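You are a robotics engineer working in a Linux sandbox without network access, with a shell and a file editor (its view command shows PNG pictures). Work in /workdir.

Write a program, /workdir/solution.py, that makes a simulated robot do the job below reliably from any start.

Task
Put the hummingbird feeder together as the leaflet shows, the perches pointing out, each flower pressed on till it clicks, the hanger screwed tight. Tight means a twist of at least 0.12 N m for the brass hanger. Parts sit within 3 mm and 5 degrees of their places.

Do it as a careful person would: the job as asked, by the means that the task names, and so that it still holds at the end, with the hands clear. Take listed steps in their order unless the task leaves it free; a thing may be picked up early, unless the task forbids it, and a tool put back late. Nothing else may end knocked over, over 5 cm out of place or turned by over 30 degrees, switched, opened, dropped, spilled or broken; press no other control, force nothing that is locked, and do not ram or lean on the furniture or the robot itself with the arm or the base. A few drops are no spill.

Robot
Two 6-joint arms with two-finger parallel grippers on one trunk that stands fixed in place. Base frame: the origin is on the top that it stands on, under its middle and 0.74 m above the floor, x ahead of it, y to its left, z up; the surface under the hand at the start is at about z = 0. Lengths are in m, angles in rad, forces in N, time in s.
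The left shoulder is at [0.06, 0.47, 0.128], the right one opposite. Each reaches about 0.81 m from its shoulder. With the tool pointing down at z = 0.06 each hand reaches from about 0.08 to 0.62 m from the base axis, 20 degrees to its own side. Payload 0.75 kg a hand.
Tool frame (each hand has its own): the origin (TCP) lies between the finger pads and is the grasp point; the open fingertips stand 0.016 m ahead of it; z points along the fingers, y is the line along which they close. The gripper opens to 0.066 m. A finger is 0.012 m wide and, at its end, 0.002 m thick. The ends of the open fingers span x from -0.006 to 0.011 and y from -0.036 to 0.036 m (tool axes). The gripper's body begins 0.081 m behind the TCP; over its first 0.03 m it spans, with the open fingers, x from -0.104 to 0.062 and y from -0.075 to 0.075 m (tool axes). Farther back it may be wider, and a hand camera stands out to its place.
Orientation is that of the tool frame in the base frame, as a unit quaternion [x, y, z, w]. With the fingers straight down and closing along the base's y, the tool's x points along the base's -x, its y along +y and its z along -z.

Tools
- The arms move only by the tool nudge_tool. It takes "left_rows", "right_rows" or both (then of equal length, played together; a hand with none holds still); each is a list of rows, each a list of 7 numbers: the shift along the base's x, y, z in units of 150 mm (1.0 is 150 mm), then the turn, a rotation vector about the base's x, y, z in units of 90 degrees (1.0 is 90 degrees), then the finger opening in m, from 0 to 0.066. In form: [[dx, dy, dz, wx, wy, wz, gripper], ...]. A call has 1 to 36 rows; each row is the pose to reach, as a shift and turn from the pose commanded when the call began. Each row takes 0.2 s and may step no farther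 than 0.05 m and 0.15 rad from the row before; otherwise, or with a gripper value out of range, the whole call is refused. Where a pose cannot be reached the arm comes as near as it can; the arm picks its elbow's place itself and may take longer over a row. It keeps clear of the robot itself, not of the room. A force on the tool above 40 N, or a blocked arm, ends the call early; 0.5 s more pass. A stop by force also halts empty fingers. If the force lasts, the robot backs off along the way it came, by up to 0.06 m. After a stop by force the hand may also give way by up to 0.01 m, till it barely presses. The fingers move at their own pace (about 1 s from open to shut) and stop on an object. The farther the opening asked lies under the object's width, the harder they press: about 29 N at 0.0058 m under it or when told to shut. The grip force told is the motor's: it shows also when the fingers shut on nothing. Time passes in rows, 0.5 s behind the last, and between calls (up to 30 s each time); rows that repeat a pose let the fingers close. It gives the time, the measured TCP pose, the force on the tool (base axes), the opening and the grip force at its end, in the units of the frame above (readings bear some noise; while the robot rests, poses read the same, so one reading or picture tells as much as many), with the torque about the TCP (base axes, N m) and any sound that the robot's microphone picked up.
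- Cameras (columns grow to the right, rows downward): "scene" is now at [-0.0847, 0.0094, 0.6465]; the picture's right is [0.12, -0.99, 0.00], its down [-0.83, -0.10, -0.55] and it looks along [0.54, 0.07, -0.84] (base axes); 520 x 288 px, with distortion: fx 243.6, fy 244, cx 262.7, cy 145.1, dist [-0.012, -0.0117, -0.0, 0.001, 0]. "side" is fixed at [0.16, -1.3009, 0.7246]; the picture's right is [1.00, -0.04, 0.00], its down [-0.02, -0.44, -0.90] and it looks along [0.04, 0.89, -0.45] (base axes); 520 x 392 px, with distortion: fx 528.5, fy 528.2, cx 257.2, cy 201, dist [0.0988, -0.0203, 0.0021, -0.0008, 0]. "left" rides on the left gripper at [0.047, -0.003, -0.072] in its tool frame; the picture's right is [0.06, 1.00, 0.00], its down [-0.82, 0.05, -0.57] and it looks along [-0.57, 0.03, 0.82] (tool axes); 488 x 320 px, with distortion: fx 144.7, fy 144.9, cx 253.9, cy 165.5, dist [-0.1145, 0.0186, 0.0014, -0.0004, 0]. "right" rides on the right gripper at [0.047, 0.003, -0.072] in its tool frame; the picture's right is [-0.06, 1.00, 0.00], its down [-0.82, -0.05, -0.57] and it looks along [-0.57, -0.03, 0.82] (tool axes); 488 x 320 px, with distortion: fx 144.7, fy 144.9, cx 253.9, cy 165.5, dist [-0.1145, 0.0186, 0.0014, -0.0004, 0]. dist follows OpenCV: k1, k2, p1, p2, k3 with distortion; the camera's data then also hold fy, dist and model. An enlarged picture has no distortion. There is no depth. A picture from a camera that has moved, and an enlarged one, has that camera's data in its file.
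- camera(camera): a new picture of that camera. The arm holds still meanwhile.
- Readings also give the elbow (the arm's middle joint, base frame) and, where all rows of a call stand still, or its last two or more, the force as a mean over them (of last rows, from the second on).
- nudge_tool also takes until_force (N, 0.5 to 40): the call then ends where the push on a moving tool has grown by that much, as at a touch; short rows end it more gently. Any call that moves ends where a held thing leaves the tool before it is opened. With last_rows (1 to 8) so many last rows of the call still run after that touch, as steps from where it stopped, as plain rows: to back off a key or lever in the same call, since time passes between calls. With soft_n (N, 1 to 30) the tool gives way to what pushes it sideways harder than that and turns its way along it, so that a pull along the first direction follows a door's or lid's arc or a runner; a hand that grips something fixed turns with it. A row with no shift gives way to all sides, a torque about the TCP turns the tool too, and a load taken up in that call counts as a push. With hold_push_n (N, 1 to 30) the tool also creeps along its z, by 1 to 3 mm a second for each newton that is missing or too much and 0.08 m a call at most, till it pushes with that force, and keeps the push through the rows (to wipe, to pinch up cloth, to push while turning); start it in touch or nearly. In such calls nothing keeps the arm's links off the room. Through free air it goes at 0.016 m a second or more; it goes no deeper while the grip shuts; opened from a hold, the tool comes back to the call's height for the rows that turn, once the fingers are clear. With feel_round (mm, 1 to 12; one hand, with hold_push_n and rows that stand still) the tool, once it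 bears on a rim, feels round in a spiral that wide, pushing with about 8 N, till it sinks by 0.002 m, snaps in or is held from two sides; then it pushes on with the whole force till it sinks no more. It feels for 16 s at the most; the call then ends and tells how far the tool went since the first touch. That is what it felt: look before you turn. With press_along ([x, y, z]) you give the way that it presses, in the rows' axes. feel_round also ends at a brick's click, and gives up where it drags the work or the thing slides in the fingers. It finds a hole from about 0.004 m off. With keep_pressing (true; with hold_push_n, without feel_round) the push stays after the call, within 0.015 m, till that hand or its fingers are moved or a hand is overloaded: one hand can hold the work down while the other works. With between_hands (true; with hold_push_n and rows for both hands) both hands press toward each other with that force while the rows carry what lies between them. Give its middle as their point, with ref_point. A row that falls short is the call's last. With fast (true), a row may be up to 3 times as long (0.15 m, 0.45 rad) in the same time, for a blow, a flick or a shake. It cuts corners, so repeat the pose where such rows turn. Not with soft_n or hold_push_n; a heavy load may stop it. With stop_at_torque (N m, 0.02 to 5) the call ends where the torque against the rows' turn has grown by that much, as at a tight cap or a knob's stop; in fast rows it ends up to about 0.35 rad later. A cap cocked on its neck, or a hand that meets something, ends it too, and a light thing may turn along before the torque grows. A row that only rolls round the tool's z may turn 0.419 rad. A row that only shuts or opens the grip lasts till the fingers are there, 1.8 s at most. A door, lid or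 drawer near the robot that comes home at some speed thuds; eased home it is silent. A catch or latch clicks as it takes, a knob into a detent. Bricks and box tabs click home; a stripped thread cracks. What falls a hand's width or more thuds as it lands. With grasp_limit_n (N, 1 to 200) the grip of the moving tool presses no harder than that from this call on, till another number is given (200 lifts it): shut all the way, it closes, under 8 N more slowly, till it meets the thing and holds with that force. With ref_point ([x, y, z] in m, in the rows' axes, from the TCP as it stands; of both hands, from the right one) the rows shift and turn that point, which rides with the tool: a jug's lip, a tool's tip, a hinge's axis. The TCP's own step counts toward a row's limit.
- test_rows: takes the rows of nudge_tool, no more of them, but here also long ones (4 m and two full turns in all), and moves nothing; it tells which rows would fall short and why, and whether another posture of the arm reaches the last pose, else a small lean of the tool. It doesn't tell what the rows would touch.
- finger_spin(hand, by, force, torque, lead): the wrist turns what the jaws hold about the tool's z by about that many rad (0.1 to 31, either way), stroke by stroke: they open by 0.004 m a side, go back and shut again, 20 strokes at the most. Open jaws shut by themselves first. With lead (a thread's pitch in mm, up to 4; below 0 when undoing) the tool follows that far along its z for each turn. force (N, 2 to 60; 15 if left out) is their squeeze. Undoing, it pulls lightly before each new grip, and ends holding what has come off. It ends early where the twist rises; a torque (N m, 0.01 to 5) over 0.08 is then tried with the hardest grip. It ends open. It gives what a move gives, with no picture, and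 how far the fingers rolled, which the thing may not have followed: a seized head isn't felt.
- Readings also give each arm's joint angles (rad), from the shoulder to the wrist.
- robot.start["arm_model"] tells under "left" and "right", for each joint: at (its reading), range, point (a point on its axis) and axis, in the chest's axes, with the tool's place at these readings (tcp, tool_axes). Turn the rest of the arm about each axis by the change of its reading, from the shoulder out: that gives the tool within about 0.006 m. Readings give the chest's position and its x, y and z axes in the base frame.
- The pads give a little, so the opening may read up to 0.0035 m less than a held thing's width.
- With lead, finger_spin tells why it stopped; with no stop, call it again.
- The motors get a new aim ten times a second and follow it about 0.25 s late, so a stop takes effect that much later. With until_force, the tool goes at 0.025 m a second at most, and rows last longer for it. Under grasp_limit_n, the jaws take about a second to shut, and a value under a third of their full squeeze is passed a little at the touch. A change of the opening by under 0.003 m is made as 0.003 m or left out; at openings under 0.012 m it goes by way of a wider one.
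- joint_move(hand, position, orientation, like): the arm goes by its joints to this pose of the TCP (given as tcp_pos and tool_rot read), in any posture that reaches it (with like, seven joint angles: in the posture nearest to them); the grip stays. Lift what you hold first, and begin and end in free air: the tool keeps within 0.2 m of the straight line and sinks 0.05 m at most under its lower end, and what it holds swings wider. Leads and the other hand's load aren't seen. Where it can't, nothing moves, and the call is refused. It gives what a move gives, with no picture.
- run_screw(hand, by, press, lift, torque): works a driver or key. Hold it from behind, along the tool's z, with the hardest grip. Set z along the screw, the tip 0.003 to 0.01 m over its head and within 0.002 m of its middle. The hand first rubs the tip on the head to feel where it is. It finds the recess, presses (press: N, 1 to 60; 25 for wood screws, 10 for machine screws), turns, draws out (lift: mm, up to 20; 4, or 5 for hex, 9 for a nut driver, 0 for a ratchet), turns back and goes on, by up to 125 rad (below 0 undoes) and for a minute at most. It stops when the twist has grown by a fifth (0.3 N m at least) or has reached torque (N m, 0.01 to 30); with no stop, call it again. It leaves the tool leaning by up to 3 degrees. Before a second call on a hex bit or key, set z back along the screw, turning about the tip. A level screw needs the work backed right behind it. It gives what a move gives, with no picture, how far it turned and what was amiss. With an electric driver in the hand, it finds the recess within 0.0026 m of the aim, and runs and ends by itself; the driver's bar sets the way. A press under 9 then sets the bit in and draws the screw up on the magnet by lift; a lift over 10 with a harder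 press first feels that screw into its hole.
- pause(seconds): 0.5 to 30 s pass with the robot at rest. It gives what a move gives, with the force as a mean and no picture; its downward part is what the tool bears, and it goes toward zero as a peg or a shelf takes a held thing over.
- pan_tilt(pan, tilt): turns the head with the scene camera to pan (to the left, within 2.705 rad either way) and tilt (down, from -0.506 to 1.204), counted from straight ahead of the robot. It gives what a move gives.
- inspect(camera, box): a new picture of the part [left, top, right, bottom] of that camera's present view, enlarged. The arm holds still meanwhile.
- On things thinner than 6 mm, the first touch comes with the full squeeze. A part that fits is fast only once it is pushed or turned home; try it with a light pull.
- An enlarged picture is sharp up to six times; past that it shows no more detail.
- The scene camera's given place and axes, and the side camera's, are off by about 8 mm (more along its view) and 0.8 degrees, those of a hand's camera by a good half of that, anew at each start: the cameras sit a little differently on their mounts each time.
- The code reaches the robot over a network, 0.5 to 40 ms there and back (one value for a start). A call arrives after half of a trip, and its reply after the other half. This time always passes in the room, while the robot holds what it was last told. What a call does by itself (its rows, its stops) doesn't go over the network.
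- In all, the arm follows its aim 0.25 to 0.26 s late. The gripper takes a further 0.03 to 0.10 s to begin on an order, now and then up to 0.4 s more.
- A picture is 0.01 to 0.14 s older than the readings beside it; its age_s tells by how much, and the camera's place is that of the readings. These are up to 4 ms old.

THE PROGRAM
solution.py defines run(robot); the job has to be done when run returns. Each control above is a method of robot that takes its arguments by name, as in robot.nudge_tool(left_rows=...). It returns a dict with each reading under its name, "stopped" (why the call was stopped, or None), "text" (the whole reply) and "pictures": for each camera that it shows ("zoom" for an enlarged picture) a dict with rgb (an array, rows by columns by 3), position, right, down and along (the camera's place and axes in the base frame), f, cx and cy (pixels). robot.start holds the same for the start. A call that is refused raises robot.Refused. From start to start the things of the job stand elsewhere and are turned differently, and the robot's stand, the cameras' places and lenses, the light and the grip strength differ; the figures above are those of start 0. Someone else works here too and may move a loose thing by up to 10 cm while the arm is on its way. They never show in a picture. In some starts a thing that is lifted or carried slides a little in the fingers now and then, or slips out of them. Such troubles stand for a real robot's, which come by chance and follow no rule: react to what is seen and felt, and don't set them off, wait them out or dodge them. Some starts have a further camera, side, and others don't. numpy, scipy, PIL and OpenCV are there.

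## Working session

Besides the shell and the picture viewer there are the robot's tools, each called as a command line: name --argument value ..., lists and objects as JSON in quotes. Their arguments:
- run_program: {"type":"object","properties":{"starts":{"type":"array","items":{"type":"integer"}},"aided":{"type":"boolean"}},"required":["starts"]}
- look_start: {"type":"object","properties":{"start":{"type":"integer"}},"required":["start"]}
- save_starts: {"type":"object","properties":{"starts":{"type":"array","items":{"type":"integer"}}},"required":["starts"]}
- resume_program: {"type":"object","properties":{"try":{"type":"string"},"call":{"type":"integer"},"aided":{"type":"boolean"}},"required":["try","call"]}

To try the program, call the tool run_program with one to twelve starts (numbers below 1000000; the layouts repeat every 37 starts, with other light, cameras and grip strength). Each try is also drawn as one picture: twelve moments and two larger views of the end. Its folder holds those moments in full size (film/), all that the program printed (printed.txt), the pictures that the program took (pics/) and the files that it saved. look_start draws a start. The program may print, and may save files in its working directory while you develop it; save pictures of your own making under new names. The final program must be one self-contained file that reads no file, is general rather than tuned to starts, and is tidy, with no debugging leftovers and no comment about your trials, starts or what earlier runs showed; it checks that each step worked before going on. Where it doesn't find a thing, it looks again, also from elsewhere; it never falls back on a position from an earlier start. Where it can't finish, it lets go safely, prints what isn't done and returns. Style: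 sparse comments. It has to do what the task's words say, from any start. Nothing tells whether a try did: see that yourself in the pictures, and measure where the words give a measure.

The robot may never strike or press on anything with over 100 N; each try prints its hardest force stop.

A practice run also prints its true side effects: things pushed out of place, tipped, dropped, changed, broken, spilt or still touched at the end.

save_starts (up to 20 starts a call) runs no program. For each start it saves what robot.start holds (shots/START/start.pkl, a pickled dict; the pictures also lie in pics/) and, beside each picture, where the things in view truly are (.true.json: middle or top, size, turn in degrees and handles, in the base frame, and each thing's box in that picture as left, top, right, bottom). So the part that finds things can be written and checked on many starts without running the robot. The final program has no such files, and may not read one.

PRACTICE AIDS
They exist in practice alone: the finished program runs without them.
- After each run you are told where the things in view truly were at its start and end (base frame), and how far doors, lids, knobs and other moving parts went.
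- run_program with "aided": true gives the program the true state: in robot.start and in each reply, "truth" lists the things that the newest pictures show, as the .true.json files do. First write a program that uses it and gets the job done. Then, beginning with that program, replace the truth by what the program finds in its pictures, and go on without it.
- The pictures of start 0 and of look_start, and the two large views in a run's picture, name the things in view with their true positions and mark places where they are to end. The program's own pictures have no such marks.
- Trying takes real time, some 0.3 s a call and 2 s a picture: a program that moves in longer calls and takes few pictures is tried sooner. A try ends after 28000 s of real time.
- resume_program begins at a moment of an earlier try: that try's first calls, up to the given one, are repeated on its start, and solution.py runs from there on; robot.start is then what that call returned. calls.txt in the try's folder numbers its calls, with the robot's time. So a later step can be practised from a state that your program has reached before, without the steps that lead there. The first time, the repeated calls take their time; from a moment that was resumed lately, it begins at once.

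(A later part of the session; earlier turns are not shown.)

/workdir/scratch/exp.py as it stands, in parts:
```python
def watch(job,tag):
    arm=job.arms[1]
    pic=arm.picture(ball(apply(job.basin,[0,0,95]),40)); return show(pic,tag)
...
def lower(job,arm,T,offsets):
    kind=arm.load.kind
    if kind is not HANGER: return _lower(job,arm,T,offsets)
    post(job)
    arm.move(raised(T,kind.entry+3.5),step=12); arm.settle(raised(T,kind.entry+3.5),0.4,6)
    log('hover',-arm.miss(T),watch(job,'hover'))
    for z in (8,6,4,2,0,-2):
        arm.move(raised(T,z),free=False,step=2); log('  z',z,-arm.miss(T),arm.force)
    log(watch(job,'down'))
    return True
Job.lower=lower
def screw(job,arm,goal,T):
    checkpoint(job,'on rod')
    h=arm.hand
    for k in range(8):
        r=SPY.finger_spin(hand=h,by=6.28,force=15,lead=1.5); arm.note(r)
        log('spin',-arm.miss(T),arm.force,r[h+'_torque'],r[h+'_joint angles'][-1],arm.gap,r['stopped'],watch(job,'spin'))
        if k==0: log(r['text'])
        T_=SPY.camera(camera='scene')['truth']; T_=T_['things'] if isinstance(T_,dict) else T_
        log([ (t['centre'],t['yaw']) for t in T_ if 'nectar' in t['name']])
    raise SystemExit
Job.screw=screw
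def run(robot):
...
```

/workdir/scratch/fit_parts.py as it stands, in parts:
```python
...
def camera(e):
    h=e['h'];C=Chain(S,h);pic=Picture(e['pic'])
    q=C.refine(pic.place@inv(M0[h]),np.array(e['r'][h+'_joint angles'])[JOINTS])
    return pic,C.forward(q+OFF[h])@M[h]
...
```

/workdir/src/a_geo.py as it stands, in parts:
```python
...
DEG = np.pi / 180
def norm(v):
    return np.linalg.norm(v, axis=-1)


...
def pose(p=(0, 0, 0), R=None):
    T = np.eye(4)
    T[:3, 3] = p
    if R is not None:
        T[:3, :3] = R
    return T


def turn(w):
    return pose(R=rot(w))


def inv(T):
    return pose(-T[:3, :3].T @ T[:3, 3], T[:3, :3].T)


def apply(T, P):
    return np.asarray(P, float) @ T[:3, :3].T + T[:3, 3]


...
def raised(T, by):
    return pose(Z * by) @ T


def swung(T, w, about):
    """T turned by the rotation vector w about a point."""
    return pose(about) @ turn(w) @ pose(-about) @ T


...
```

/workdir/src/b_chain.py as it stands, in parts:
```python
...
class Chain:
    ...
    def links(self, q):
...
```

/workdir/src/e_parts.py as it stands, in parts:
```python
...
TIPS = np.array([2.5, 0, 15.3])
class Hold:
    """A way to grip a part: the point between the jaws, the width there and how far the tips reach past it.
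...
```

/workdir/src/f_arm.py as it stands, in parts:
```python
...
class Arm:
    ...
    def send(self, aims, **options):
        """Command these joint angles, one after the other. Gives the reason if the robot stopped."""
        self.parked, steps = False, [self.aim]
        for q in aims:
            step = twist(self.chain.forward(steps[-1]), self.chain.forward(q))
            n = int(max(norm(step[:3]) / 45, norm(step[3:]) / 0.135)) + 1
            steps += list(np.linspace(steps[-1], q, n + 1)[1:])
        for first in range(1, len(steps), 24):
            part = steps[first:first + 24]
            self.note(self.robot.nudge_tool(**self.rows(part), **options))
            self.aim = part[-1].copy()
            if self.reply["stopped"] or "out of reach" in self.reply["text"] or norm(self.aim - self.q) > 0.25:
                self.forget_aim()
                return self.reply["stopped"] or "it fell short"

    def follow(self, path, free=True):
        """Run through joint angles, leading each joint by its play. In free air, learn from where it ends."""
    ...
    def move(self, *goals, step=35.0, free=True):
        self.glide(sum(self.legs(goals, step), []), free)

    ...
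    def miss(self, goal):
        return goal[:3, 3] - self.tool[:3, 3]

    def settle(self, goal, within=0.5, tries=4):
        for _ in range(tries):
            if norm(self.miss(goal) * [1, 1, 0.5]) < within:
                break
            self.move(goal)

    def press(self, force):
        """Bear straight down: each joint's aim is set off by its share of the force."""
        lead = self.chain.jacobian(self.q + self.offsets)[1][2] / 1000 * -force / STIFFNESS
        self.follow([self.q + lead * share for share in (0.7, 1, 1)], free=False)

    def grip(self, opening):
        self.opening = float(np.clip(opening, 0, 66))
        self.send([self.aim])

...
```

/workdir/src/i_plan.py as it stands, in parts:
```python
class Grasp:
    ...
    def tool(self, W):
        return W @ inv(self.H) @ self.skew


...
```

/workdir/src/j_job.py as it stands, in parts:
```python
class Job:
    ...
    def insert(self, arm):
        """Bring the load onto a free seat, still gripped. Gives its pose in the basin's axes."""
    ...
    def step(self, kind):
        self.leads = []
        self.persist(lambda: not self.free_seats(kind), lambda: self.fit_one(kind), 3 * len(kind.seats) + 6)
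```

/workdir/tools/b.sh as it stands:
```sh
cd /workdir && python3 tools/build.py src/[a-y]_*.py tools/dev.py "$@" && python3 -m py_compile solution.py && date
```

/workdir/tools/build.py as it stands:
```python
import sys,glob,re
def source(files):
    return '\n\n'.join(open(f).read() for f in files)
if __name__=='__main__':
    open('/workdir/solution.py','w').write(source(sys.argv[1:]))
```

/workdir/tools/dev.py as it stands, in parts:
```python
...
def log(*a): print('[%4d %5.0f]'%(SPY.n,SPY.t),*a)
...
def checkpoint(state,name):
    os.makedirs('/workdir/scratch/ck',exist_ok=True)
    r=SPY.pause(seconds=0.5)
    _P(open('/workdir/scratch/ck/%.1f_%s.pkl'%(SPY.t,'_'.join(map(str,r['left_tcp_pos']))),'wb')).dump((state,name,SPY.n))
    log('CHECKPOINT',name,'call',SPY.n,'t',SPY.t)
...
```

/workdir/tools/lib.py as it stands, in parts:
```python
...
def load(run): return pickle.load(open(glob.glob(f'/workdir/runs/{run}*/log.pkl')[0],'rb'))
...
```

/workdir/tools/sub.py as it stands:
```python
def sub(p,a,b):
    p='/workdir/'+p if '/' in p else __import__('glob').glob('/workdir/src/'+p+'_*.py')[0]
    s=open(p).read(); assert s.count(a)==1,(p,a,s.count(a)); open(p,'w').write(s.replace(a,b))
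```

View /workdir/scratch/a.png

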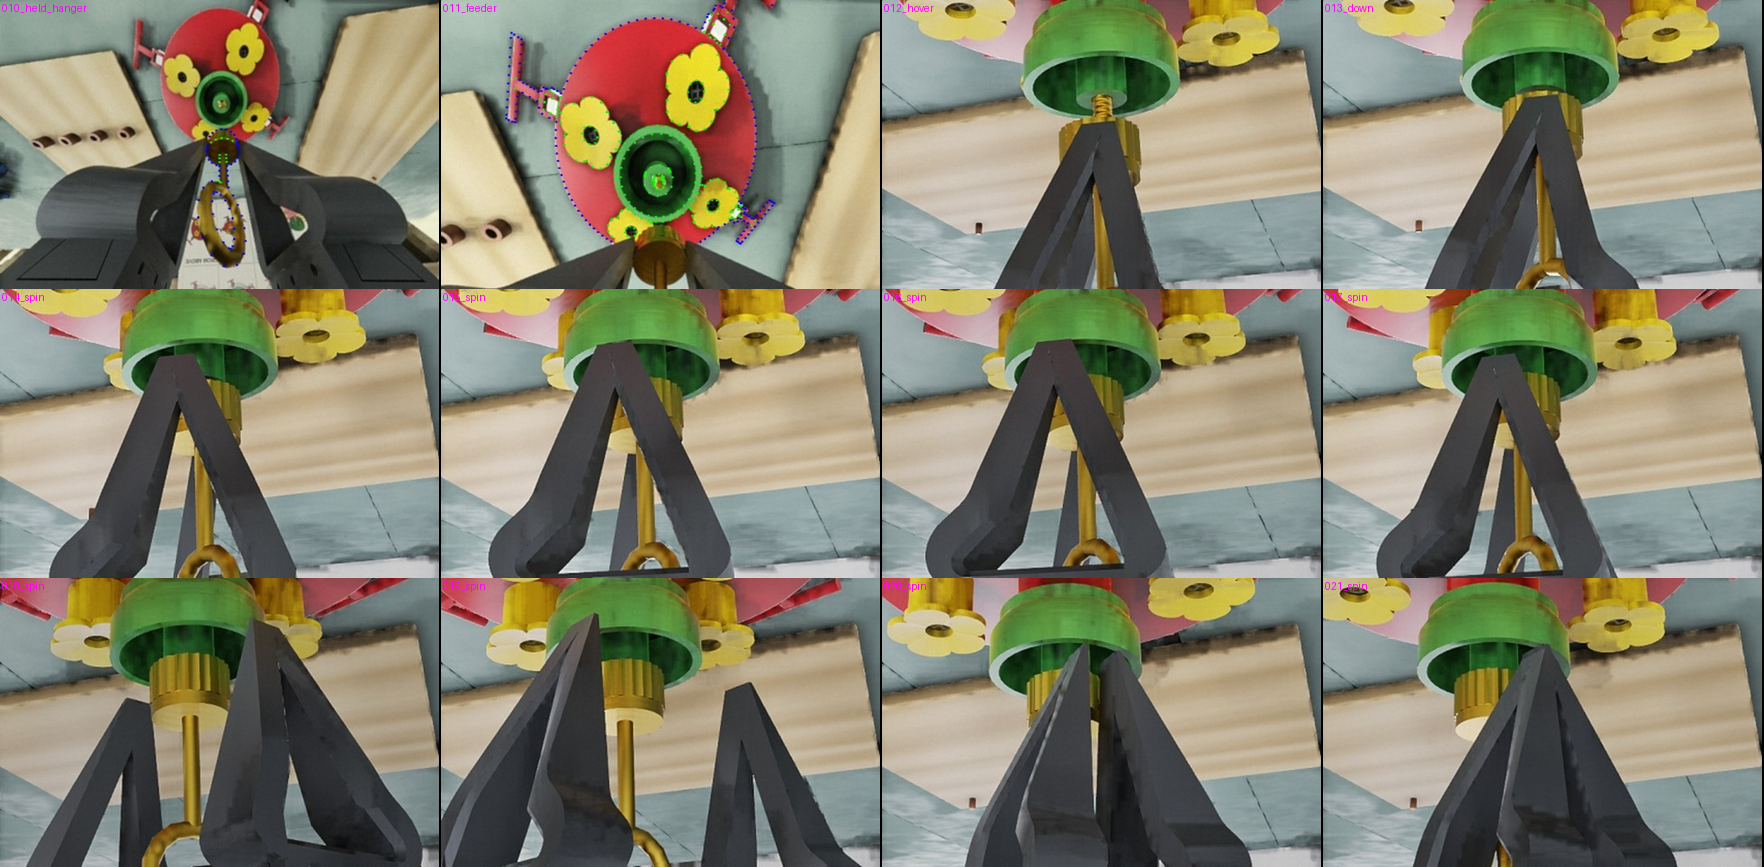

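```bash
cd /workdir
python3 - <<'E'
import sys; sys.path.insert(0,'tools')
from sub import sub
sub('e','''    `sides` gives a penalty for each direction, in the part's axes, in which the camera may stand."""

    def __init__(self, point, width, depth, sides=None):
        self.point, self.width, self.depth, self.sides = np.array(point, float), width, depth, sides or {0: 0}
''','''    `sides` gives a penalty for each direction, in the part's axes, in which the camera may stand.
    `pads` is where the point is to be in the tool's axes."""

    def __init__(self, point, width, depth, sides=None, x=TIPS[0]):
        self.point, self.width, self.depth, self.sides = np.array(point, float), width, depth, sides or {0: 0}
        self.pads = np.array([x, 0, TIPS[2] - depth])
''')
sub('e','[Hold((0, 0, 8.5), 24, 4.5)]','[Hold((0, 0, 8.5), 24, 5, x=0)]')
sub('i','''        self.pads = TIPS - Z * hold.depth
        self.point = apply(inv(H), self.pads)
''','''        self.point = apply(inv(H), hold.pads)
''')
sub('i','@ pose(Z * hold.depth - TIPS)','@ pose(-hold.pads)')
sub('i','''        H, pads = inv(turn(Z * spin) @ G), TIPS - Z * hold.depth
        askew = swung(np.eye(4), np.array([skew[0], 0, skew[1]]) * DEG, pads)
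''','''        H = inv(turn(Z * spin) @ G)
        askew = swung(np.eye(4), np.array([skew[0], 0, skew[1]]) * DEG, hold.pads)
''')
sub('j','- grasp.pads','- grasp.hold.pads')
E
grep -n "\.pads" src/*.py
python3 - <<'E'
s=open('/workdir/scratch/exp.py').read()
a=s.index('def screw'); b=s.index('Job.screw=screw')
s=s[:a]+'''def tru():
    T_=SPY.camera(camera='right')['truth']; T_=T_['things'] if isinstance(T_,dict) else T_
    return [(t['name'][:6],t['foot_top_z'][0],t['yaw'],t['tilt']) for t in T_ if 'nectar' in t['name'] or 'hanger' in t['name']]
def screw(job,arm,goal,T):
    h=arm.hand
    log('roll sign',arm.chain.links(arm.q)[2][5],arm.chain.low,arm.chain.high,'H',arm.load.H[:3,3])
    def roll(to,force,**o):
        if force: arm.press(force)
        aim=arm.aim.copy(); aim[5]=to
        r=arm.send([aim,aim,aim],**o)
        log('roll %.2f q %.3f'%(to,arm.q[5]),'F',force,-arm.miss(T),arm.force,'tq',np.array(arm.reply[h+'_torque'])*100,'gap %.1f'%arm.gap,r,tru())
    roll(arm.q[5],5); roll(-2.9,5)
    for stroke,F in enumerate((5,5,5,5,12)):
        for to in np.linspace(-2.9,2.9,7)[1:]: roll(to,F)
        log(watch(job,'stroke'))
        arm.send([arm.q]); arm.grip(36)
        q=arm.q.copy(); q[5]=-2.9; arm.follow([q])
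        G=arm.tool; G[:3,3]=T[:3,3]+Z*max(0,3-1.5*stroke); arm.settle(G,0.6)
        arm.grip(0)
    raise SystemExit
'''+s[b:]
open('/workdir/scratch/exp.py','w').write(s)
E
sh tools/b.sh scratch/exp.py
```

```text
src/e_parts.py:13:        self.pads = np.array([x, 0, TIPS[2] - depth])
src/i_plan.py:6:        self.point = apply(inv(H), hold.pads)
src/i_plan.py:19:            G = downward(hold.point, side * DEG, pitch * DEG) @ pose(-hold.pads)
src/i_plan.py:71:        askew = swung(np.eye(4), np.array([skew[0], 0, skew[1]]) * DEG, hold.pads)
src/j_job.py:250:        slid = apply(inv(arm.tool) @ fit.W, grasp.point) - grasp.hold.pads
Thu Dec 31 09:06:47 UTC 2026
```

resume_program --try "026_start1" --call 715 --aided true

```text
start 1: the program crashed; ended at 954 s after 91 calls; force stops 0; side effects: none; picture: runs/030_start1/film.png
truly, at the start (base frame, m): nectar basin middle [0.256, 0.094, 0.047], turned 124.0 degrees; feeder perch middle [0.16, 0.312, 0.017], turned -167.0 degrees; feeder perch middle [0.193, 0.383, 0.018], turned 90.0 degrees; feeder perch middle [0.268, 0.293, 0.018], turned 90.0 degrees; feeder perch middle [0.273, 0.449, 0.018], turned 161.0 degrees; basin gasket middle [0.391, 0.314, 0.015], turned -90.0 degrees; feeder cover middle [0.386, -0.254, 0.027], turned 172.0 degrees; bee guard middle [0.463, -0.132, 0.023], turned 164.0 degrees; bee guard middle [0.236, -0.107, 0.023], turned 102.0 degrees; bee guard middle [0.271, -0.137, 0.023], turned 82.0 degrees; bee guard middle [0.396, -0.023, 0.013], turned -23.0 degrees; ant moat middle [0.355, 0.432, 0.023], turned -90.0 degrees; feeder flower middle [0.096, -0.017, 0.011], turned 113.0 degrees; feeder flower middle [0.136, -0.059, 0.014], turned -108.0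 degrees; feeder flower middle [0.248, -0.29, 0.014], turned 7.0 degrees; feeder flower middle [0.114, -0.248, 0.011], turned 178.0 degrees
truly, at the end (base frame, m): nectar basin middle [0.247, 0.102, 0.047], turned 147.0 degrees; feeder perch middle [0.341, 0.122, 0.016], turned 12.0 degrees; feeder perch middle [0.267, 0.007, 0.016], turned -79.0 degrees; feeder perch middle [0.152, 0.081, 0.016], turned -168.0 degrees; feeder perch middle [0.226, 0.196, 0.016], turned 102.0 degrees; feeder cover middle [0.247, 0.101, 0.044], turned -123.0 degrees; bee guard middle [0.291, 0.112, 0.042], turned -124.0 degrees; bee guard middle [0.202, 0.093, 0.042], turned -127.0 degrees; ant moat middle [0.247, 0.102, 0.073], turned -29.0 degrees; feeder flower middle [0.256, 0.057, 0.048], turned 72.0 degrees; feeder flower middle [0.202, 0.092, 0.048], turned -138.0 degrees; feeder flower middle [0.291, 0.111, 0.048], turned -48.0 degrees; feeder flower middle [0.237, 0.147, 0.048], turned -46.0 degrees; brass hanger middle [0.247, 0.102, 0.128], turned 9.0 degrees; hummingbird feeder parts board middle [0.315, -0.15, 0.014], turned -90.0 degrees; hummingbird feeder parts board middle [0.315, 0.35, 0.01], turned -90.0 degrees
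[ 798   949]    SHORT stopped in row 10 (l wanted [112.1  37.4 151.7   6.4 141.1 193.3] q [114.1  36.5 150.    5.  142.  194. ] slack 114
Traceback (most recent call last):
  File "solution.py", line 2081, in run
    job.step(HANGER)
    ~~~~~~~~^^^^^^^^
  File "solution.py", line 1880, in step
    self.persist(lambda: not self.free_seats(kind), lambda: self.fit_one(kind), 3 * len(kind.seats) + 6)
    ~~~~~~~~~~~~^^^^^^^^^^^^^^^^^^^^^^^^^^^^^^^^^^^^^^^^^^^^^^^^^^^^^^^^^^^^^^^^^^^^^^^^^^^^^^^^^^^^^^^^
  File "solution.py", line 1821, in persist
    action()
    ~~~~~~^^
  File "solution.py", line 1880, in <lambda>
    self.persist(lambda: not self.free_seats(kind), lambda: self.fit_one(kind), 3 * len(kind.seats) + 6)
                                                            ~~~~~~~~~~~~^^^^^^
  File "solution.py", line 1799, in fit_one
    return self.screw(arm, goal, T)
           ~~~~~~~~~~^^^^^^^^^^^^^^
  File "solution.py", line 2074, in screw
    q=arm.q.copy(); q[5]=-2.9; arm.follow([q])
                               ~~~~~~~~~~^^^^^
  File "solution.py", line 1947, in h
    t=time.process_time(); r=f(*a,**k); g(r,*a,**k)
                             ~^^^^^^^^
  File "solution.py", line 789, in follow
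    stopped = self.send(aims)
  File "solution.py", line 1947, in h
    t=time.process_time(); r=f(*a,**k); g(r,*a,**k)
                             ~^^^^^^^^
  File "solution.py", line 774, in send
    self.note(self.robot.nudge_tool(**self.rows(part), **options))
              ~~~~~~~~~~~~~~~~~~~~~^^^^^^^^^^^^^^^^^^^^^^^^^^^^^^
  File "solution.py", line 1891, in call
    r=f(**kw); s.n+=1
Refused: row 1 steps farther than a row can; nothing moved
```

```bash
cd /workdir && sed -n '/vantage/,$p' runs/030_start1/log.txt | cut -c1-220
```

```text
[ 758   902]   vantage [24.7 -3.9 35. ] tilt 1 side 171 at [229.6  90.  104.5]
[ 760   905]   held #10 score 0.91/0.55 share 0.92 hold moved [ 0.7 -0.7 -0.8] [ 0.9 -0.6  0.8]
[ 761   905]   feeder #11 score 0.86/0.87 share 0.67 [-0.  -0.1 -0.   0.3 -0.  -0. ]
[ 771   916] hover [-0.8  0.4 11.7] #12
[ 772   917]   z 8 [ 0.3 -0.2  9.5] [ 1.  -1.1  1.9]
[ 773   918]   z 6 [ 0.1 -0.6  7.3] [ 1.  -2.1  1.5]
[ 774   919]   z 4 [-0.1 -0.5  5.2] [ 0.1 -1.2  0.6]
[ 775   920]   z 2 [-0.6  0.2  4.3] [ 1.2 -2.9  7.6]
[ 776   921]   z 0 [-0.6  0.2  4.3] [-0.2 -1.1 10.5]
[ 777   922]   z -2 [-0.5  0.2  4.2] [-0.8 -0.3 12.4]
[ 778   922] #13
[ 778   922] roll sign [ 0.1 -0.   1. ] [-3.1 -1.8  0.  -3.1 -1.8 -3.1] [3.1 1.2 3.1 3.1 2.2 3.1] H [-0.4 -0.8 17.1]
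[ 779   924]    press 5 [229.4  90.  107.9] [-1.  -1.7 12.6]
[ 781   925] roll 1.01 q 1.008 F 5 [-0.5  0.2  4.2] [ 0.1 -0.6 11.1] tq [15. 10.  1.] gap 24.1 None [('nectar', 0.0, 102.0, 0), ('brass ', 0.089, 58.0, 0)]
[ 782   926]    press 5 [229.4  90.  107.8] [-0.1 -2.7 12.9]
[ 784   930] roll -2.90 q -2.876 F 5 [ 1.1 -1.2  2.1] [ 0.3 -3.4  4.4] tq [-11.  10.   9.] gap 23.5 None [('nectar', 0.0, 102.0, 0), ('brass ', 0.089, -159.0, 0)]
[ 785   932]    press 5 [232.2  86.8 103.5] [-5.3 13.5 10.4]
[ 787   934] roll -1.93 q -1.948 F 5 [10.  -1.4 -3.4] [-2.1 10.5  7.7] tq [  0.   4. -18.] gap 21.3 None [('nectar', 0.0, 101.0, 0), ('brass ', 0.089, -116.0, 0)]
[ 788   935]    press 5 [239.2  82.3 101.1] [ 0.9 -1.3  3.9]
[ 790   938] roll -0.97 q -0.989 F 5 [ 5.4 -3.6  1.4] [ 0.6  0.3 14.7] tq [-56. -49. -15.] gap 20.2 None [('nectar', 0.0, 105.0, 4), ('brass ', 0.093, -60.0, 4)]
[ 791   939]    press 5 [236.4  85.1 106.5] [-1.9  4.1  7.6]
[ 793   941] roll 0.00 q -0.024 F 5 [-1.9 -9.8  0.4] [  1.6 -11.3   8.3] tq [ 34. -22. -17.] gap 13.4 None [('nectar', 0.0, 127.0, 3), ('brass ', 0.093, 0.0, 3)]
[ 794   942]    press 5 [227.9  79.9 103.8] [-2.8 -1.6  7.6]
[ 796   945] roll 0.97 q 0.957 F 5 [ -9.5 -14.1   0.5] [-2.2 -4.3 10.1] tq [-94. 111.  -7.] gap 13.4 None [('nectar', 0.0, 141.0, 4), ('brass ', 0.093, 55.0, 4)]
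[ 797   946]    press 5 [220.5  75.7 104.2] [-0.2 -7.3 11.2]
[ 798   949]    >> nudge_tool stopped in row 10 (left hand): the held thing left the tool; the commanded pose is now the measured one
[ 798   949]    SHORT stopped in row 10 (l wanted [112.1  37.4 151.7   6.4 141.1 193.3] q [114.1  36.5 150.    5.  142.  194. ] slack 114
[ 799   949] roll 1.93 q 1.940 F 5 [ 0.2 -8.8 -3.6] [-1.9  2.4 -1. ] tq [ -5. -10.   0.] gap 0.0 stopped in row 10 (left hand): the held thing left the tool; the commanded pose is now the measured one [('nectar', 0.0, 14
[ 800   950]    press 5 [228.   80.9  96.9] [-1.  -0.5  6.7]
[ 802   952] roll 2.90 q 2.896 F 5 [ 2.3 -8.3 -5.7] [1.1 1.1 8. ] tq [ 17.  18. -22.] gap 0.0 None [('nectar', 0.0, 146.0, 1), ('brass ', 0.09, 6.0, 1)]
[ 803   952] #14
```

```bash
cd /workdir
python3 - <<'E'
import sys; sys.path.insert(0,'tools')
from sub import sub
sub('f','''            n = int(max(norm(step[:3]) / 45, norm(step[3:]) / 0.135)) + 1
''','''            n = int(max(norm(step[:3]) / 45, norm(step[3:]) / 0.135, np.abs(q - steps[-1]).max() / 0.3)) + 1
''')
sub('e','[Hold((0, 0, 8.5), 24, 5, x=0)]','[Hold((0, 0, 9.5), 24, 4.5, x=1)]')
s=open('/workdir/scratch/exp.py').read()
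a=s.index('def screw'); b=s.index('Job.screw=screw')
s=s[:a]+'''def screw(job,arm,goal,T):
    h=arm.hand
    def roll(to,**o):
        aim=arm.aim.copy(); aim[5]=to
        r=arm.send([aim,aim,aim],**o)
        log('roll %.2f q %.3f'%(to,arm.q[5]),-arm.miss(T),arm.force,'tq',np.array(arm.reply[h+'_torque'])*100,'gap %.1f'%arm.gap,r,tru())
    nut=apply(arm.tool@arm.load.H,[0,0,0]); log('nut',nut)
    arm.move(raised(arm.tool,-1),free=False)
    roll(arm.q[5]); roll(2.9)
    for stroke in range(4):
        for to in np.linspace(2.9,-2.9,5)[1:]: roll(to)
        log(watch(job,'stroke'))
        arm.send([arm.q]); arm.grip(38)
        q=arm.q.copy(); q[5]=2.9; arm.follow([q])
        G=arm.tool; G[:3,3]=T[:3,3]+Z*max(0,3-1.3*stroke); arm.settle(G,0.6)
        arm.grip(0)
    arm.grip(38); checkpoint(job,'down')
    G=arm.tool; G[:3,3]=T[:3,3]+Z*14; arm.move(G); arm.settle(G,0.6)
    arm.grip(7); log(watch(job,'wrench'),arm.gap)
    arm.move(raised(G,-4),free=False); arm.press(10)
    for to in np.linspace(2.9,-0.1,16)[1:]: roll(to)
    log(watch(job,'wrench'))
    raise SystemExit
'''+s[b:]
s=s.replace('for z in (8,6,4,2,0,-2):','for z in (8,6,4,2):')
open('/workdir/scratch/exp.py','w').write(s)
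E
sh tools/b.sh scratch/exp.py
```

```text
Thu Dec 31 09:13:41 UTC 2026
```

resume_program --try "026_start1" --call 715 --aided true

```text
start 1: the program ran to its end; ended at 1092 s after 201 calls; force stops 0; side effects: hum hanger is still touched; picture: runs/031_start1/film.png
truly, at the start (base frame, m): nectar basin middle [0.256, 0.094, 0.047], turned 124.0 degrees; feeder perch middle [0.16, 0.312, 0.017], turned -167.0 degrees; feeder perch middle [0.193, 0.383, 0.018], turned 90.0 degrees; feeder perch middle [0.268, 0.293, 0.018], turned 90.0 degrees; feeder perch middle [0.273, 0.449, 0.018], turned 161.0 degrees; basin gasket middle [0.391, 0.314, 0.015], turned -90.0 degrees; feeder cover middle [0.386, -0.254, 0.027], turned 172.0 degrees; bee guard middle [0.463, -0.132, 0.023], turned 164.0 degrees; bee guard middle [0.236, -0.107, 0.023], turned 102.0 degrees; bee guard middle [0.271, -0.137, 0.023], turned 82.0 degrees; bee guard middle [0.396, -0.023, 0.013], turned -23.0 degrees; ant moat middle [0.355, 0.432, 0.023], turned -90.0 degrees; feeder flower middle [0.096, -0.017, 0.011], turned 113.0 degrees; feeder flower middle [0.136, -0.059, 0.014], turned -108.0 degrees; feeder flower middle [0.248, -0.29, 0.014], turned 7.0 degrees; feeder flower middle [0.114, -0.248, 0.011], turned 178.0 degrees
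truly, at the end (base frame, m): nectar basin middle [0.235, 0.093, 0.048], turned 113.0 degrees; feeder perch middle [0.324, 0.058, 0.016], turned -22.0 degrees; feeder perch middle [0.199, 0.004, 0.016], turned -112.0 degrees; feeder perch middle [0.145, 0.129, 0.018], turned 159.0 degrees; feeder perch middle [0.27, 0.183, 0.018], turned 69.0 degrees; feeder cover middle [0.235, 0.092, 0.044], turned -157.0 degrees; bee guard middle [0.277, 0.076, 0.042], turned -163.0 degrees; bee guard middle [0.192, 0.11, 0.043], turned -166.0 degrees; ant moat middle [0.234, 0.093, 0.074], turned -9.0 degrees; feeder flower middle [0.218, 0.05, 0.049], turned 38.0 degrees; feeder flower middle [0.192, 0.11, 0.049], turned -172.0 degrees; feeder flower middle [0.278, 0.076, 0.048], turned -82.0 degrees; feeder flower middle [0.252, 0.136, 0.049], turned -80.0 degrees; brass hanger middle [0.235, 0.092, 0.125], turned -35.0 degrees; hummingbird feeder parts board middle [0.315, -0.15, 0.014], turned -90.0 degrees; hummingbird feeder parts board middle [0.315, 0.35, 0.01], turned -90.0 degrees
[ 878  1065] CHECKPOINT down call 878 t 1065.2
[ 910  1089]    SHORT stopped in row 4 (le wanted [118.5  36.5 151.2  -5.2 148.1  30. ] q [116.1  36.7 144.5  -4.7 152.8  29.6] slack 113
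```

```bash
cd /workdir && sed -n '/vantage/,$p' runs/031_start1/log.txt | cut -c14-220
```

```text
  vantage [24.4 -5.3 35. ] tilt 1 side 168 at [231.5  89.6 106.9]
  held #14 score 0.93/0.64 share 0.92 hold moved [ 0.9 -0.4 -1.4] [1.  1.3 0.2]
  feeder #15 score 0.88/0.86 share 0.65 [-0.  -0.1 -0.2  0.5 -0.  -0. ]
hover [-0.1 -1.1 12.6] #16
  z 8 [-0.1  0.4  8.5] [ 0.2 -1.1  0.4]
  z 6 [0.  0.3 6.5] [-4.3  7.1 -1.9]
  z 4 [-0.2  0.4  4.7] [ 1.1 -0.4 -0.2]
  z 2 [-0.2  0.8  4.3] [ 1.1 -2.6  9.2]
#17
nut [229.6  89.8  90.6]
roll 0.97 q 0.968 [-0.3  0.8  4.3] [ 2.4 -2.3  7.6] tq [9. 7. 8.] gap 23.8 None [('nectar', 0.0, 102.0, 0), ('brass ', 0.089, 8.0, 0)]
roll 2.90 q 2.908 [-4.8  4.1  2.1] [-2.2  6.6  1.4] tq [ -7.  13. -36.] gap 23.8 None [('nectar', 0.0, 137.0, 0), ('brass ', 0.089, 47.0, 0)]
roll 1.45 q 1.467 [-0.8  0.5  1.1] [ 2.9 -5.2  2.6] tq [ -6. -19.   6.] gap 23.8 None [('nectar', 0.0, 136.0, 0), ('brass ', 0.089, -30.0, 0)]
roll 0.00 q -0.012 [-5.3  1.   0.6] [-1.9  2.6 -1.3] tq [-12. -17.   3.] gap 23.5 None [('nectar', 0.0, 136.0, 0), ('brass ', 0.089, -113.0, 0)]
roll -1.45 q -1.452 [-6.8  2.6  2.5] [-5.   5.9  1.4] tq [-30. -11.   8.] gap 23.8 None [('nectar', 0.0, 134.0, 2), ('brass ', 0.09, 164.0, 2)]
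roll -2.90 q -2.876 [0.6 3.4 2.8] [0.1 2.7 1.3] tq [-18.  10.   9.] gap 23.8 None [('nectar', 0.0, 126.0, 2), ('brass ', 0.09, 81.0, 2)]
#18
roll 1.45 q 1.438 [-2.9  2.7  1.3] [-3.9  8.3  2. ] tq [-42. -22.   8.] gap 24.4 None [('nectar', 0.0, 128.0, 0), ('brass ', 0.088, -3.0, 0)]
roll 0.00 q -0.004 [0.6 6.8 0.6] [-2.8  9.2  3.3] tq [-11.   4.   7.] gap 23.8 None [('nectar', 0.0, 127.0, 0), ('brass ', 0.088, -89.0, 0)]
roll -1.45 q -1.429 [ 4.8  2.7 -0.7] [ 3.5 -2.6  3.7] tq [-14. -14.   8.] gap 24.4 None [('nectar', 0.0, 128.0, 1), ('brass ', 0.088, -169.0, 1)]
roll -2.90 q -2.887 [ 2.5 -0.2 -3. ] [ 5.6 -7.6  2.8] tq [-3. 15.  9.] gap 24.1 None [('nectar', 0.0, 128.0, 0), ('brass ', 0.088, 105.0, 0)]
#19
roll 1.45 q 1.441 [-1.8  1.3  1.5] [-2.7  6.7  1.8] tq [-47. -21.   6.] gap 24.4 None [('nectar', 0.0, 128.0, 0), ('brass ', 0.087, 30.0, 0)]
roll 0.00 q 0.002 [-0.3  3.7  0.7] [-2.3  6.5  1.1] tq [-9. 11. 12.] gap 23.8 None [('nectar', 0.0, 128.0, 0), ('brass ', 0.087, -57.0, 0)]
roll -1.45 q -1.423 [ 2.3 -0.1  0.5] [ 2.7 -3.1  2.9] tq [-31. -24.   8.] gap 24.4 None [('nectar', 0.0, 128.0, 1), ('brass ', 0.088, -137.0, 1)]
roll -2.90 q -2.882 [ 0.5 -0.  -2.2] [ 3.3 -4.6  2.7] tq [1. 9. 5.] gap 24.4 None [('nectar', 0.0, 128.0, 0), ('brass ', 0.087, 136.0, 0)]
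#20
roll 1.45 q 1.434 [0.3 0.6 0.5] [-3.3  3.9  1.9] tq [-54. -38.   2.] gap 24.6 None [('nectar', 0.0, 127.0, 1), ('brass ', 0.088, 55.0, 1)]
roll 0.00 q -0.013 [ 0.6  4.1 -1.5] [-2.   6.4  2.7] tq [-13.  16.  11.] gap 24.1 None [('nectar', 0.0, 127.0, 0), ('brass ', 0.086, -31.0, 0)]
roll -1.45 q -1.434 [ 3.7  0.4 -1.5] [ 1.5 -4.   4.7] tq [-31. -39.   7.] gap 24.4 None [('nectar', 0.0, 127.0, 2), ('brass ', 0.088, -109.0, 2)]
roll -2.90 q -2.894 [ 5.4  1.6 -5. ] [ 3.1 -5.4  1.3] tq [0. 7. 7.] gap 24.4 None [('nectar', 0.0, 125.0, 0), ('brass ', 0.086, 165.0, 0)]
#21
CHECKPOINT down call 878 t 1065.2
#22 8.4
   press 10 [234.4  92.5 119.5] [ 2.9 -2.8 16.9]
roll 2.70 q 2.710 [ 2.7  3.9 14.2] [ 1.3  1.9 16.7] tq [-62. -91.  12.] gap 8.1 None [('nectar', 0.0, 125.0, 0), ('brass ', 0.086, 140.0, 0)]
roll 2.50 q 2.506 [ 3.6  3.9 14.8] [-0.9  6.3 14.5] tq [ -89. -108.    6.] gap 8.4 None [('nectar', 0.0, 125.0, 1), ('brass ', 0.086, 124.0, 1)]
roll 2.30 q 2.298 [ 3.4  4.7 13.7] [ 1.5  2.4 14.3] tq [-19. -29.  -9.] gap 7.6 None [('nectar', 0.0, 125.0, 0), ('brass ', 0.086, 88.0, 0)]
roll 2.10 q 2.097 [ 3.7  4.9 13.8] [ 0.8  2.5 15.1] tq [-37. -42.   5.] gap 8.7 None [('nectar', 0.0, 125.0, 0), ('brass ', 0.086, 73.0, 0)]
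roll 1.90 q 1.898 [ 4.1  4.7 13.6] [ 1.9  2.1 15.1] tq [-29. -48.   8.] gap 8.7 None [('nectar', 0.0, 125.0, 0), ('brass ', 0.086, 54.0, 0)]
roll 1.70 q 1.703 [ 4.4  4.5 13.5] [ 1.9  3.  14.7] tq [-41. -47.   8.] gap 9.0 None [('nectar', 0.0, 125.0, 0), ('brass ', 0.085, 38.0, 0)]
roll 1.50 q 1.492 [ 5.1  4.3 13.4] [ 0.9  4.7 14.8] tq [-50. -49.  14.] gap 9.5 None [('nectar', 0.0, 125.0, 0), ('brass ', 0.085, 23.0, 0)]
roll 1.30 q 1.295 [ 5.6  4.3 13.3] [ 1.7  3.1 14.7] tq [-73. -44.  15.] gap 10.1 None [('nectar', 0.0, 125.0, 0), ('brass ', 0.085, 11.0, 0)]
roll 1.10 q 1.098 [ 5.5  3.7 13. ] [ 1.5  1.5 13. ] tq [-84. -40.  20.] gap 10.1 None [('nectar', 0.0, 125.0, 0), ('brass ', 0.085, -2.0, 0)]
roll 0.90 q 0.899 [ 6.2  3.4 12.9] [ 4.4 -2.7 14.9] tq [-64. -17.  21.] gap 10.1 None [('nectar', 0.0, 125.0, 0), ('brass ', 0.085, -13.0, 0)]
roll 0.70 q 0.703 [ 6.5  2.6 12.9] [ 4.5 -2.2 12.2] tq [-57.  14.  22.] gap 9.2 None [('nectar', 0.0, 125.0, 0), ('brass ', 0.085, -23.0, 0)]
roll 0.50 q 0.498 [ 7.   2.  12.8] [ 4.8 -2.4 14.2] tq [-38.  19.  22.] gap 9.2 None [('nectar', 0.0, 125.0, 0), ('brass ', 0.085, -24.0, 0)]
   >> nudge_tool stopped in row 4 (left hand): the held thing left the tool; the commanded pose is now the measured one
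   SHORT stopped in row 4 (le wanted [118.5  36.5 151.2  -5.2 148.1  30. ] q [116.1  36.7 144.5  -4.7 152.8  29.6] slack 113
roll 0.30 q 0.296 [ 6.2  1.5 12.6] [-0.1  0.3  2.1] tq [-19.  -2.  -1.] gap 7.3 stopped in row 4 (left hand): the held thing left the tool; the commanded pose is now the measured one [('nectar', 0.0, 125.0, 
roll 0.10 q 0.104 [ 4.9  0.4 13.5] [-1.1 -0.1  2.8] tq [-53.  28.   8.] gap 5.9 None [('nectar', 0.0, 125.0, 1), ('brass ', 0.086, -24.0, 1)]
roll -0.10 q -0.093 [ 6.2  2.1 13.6] [-0.6  2.9 -2. ] tq [-26. -27.  15.] gap 5.0 None [('nectar', 0.0, 113.0, 1), ('brass ', 0.086, -35.0, 1)]
#23
```

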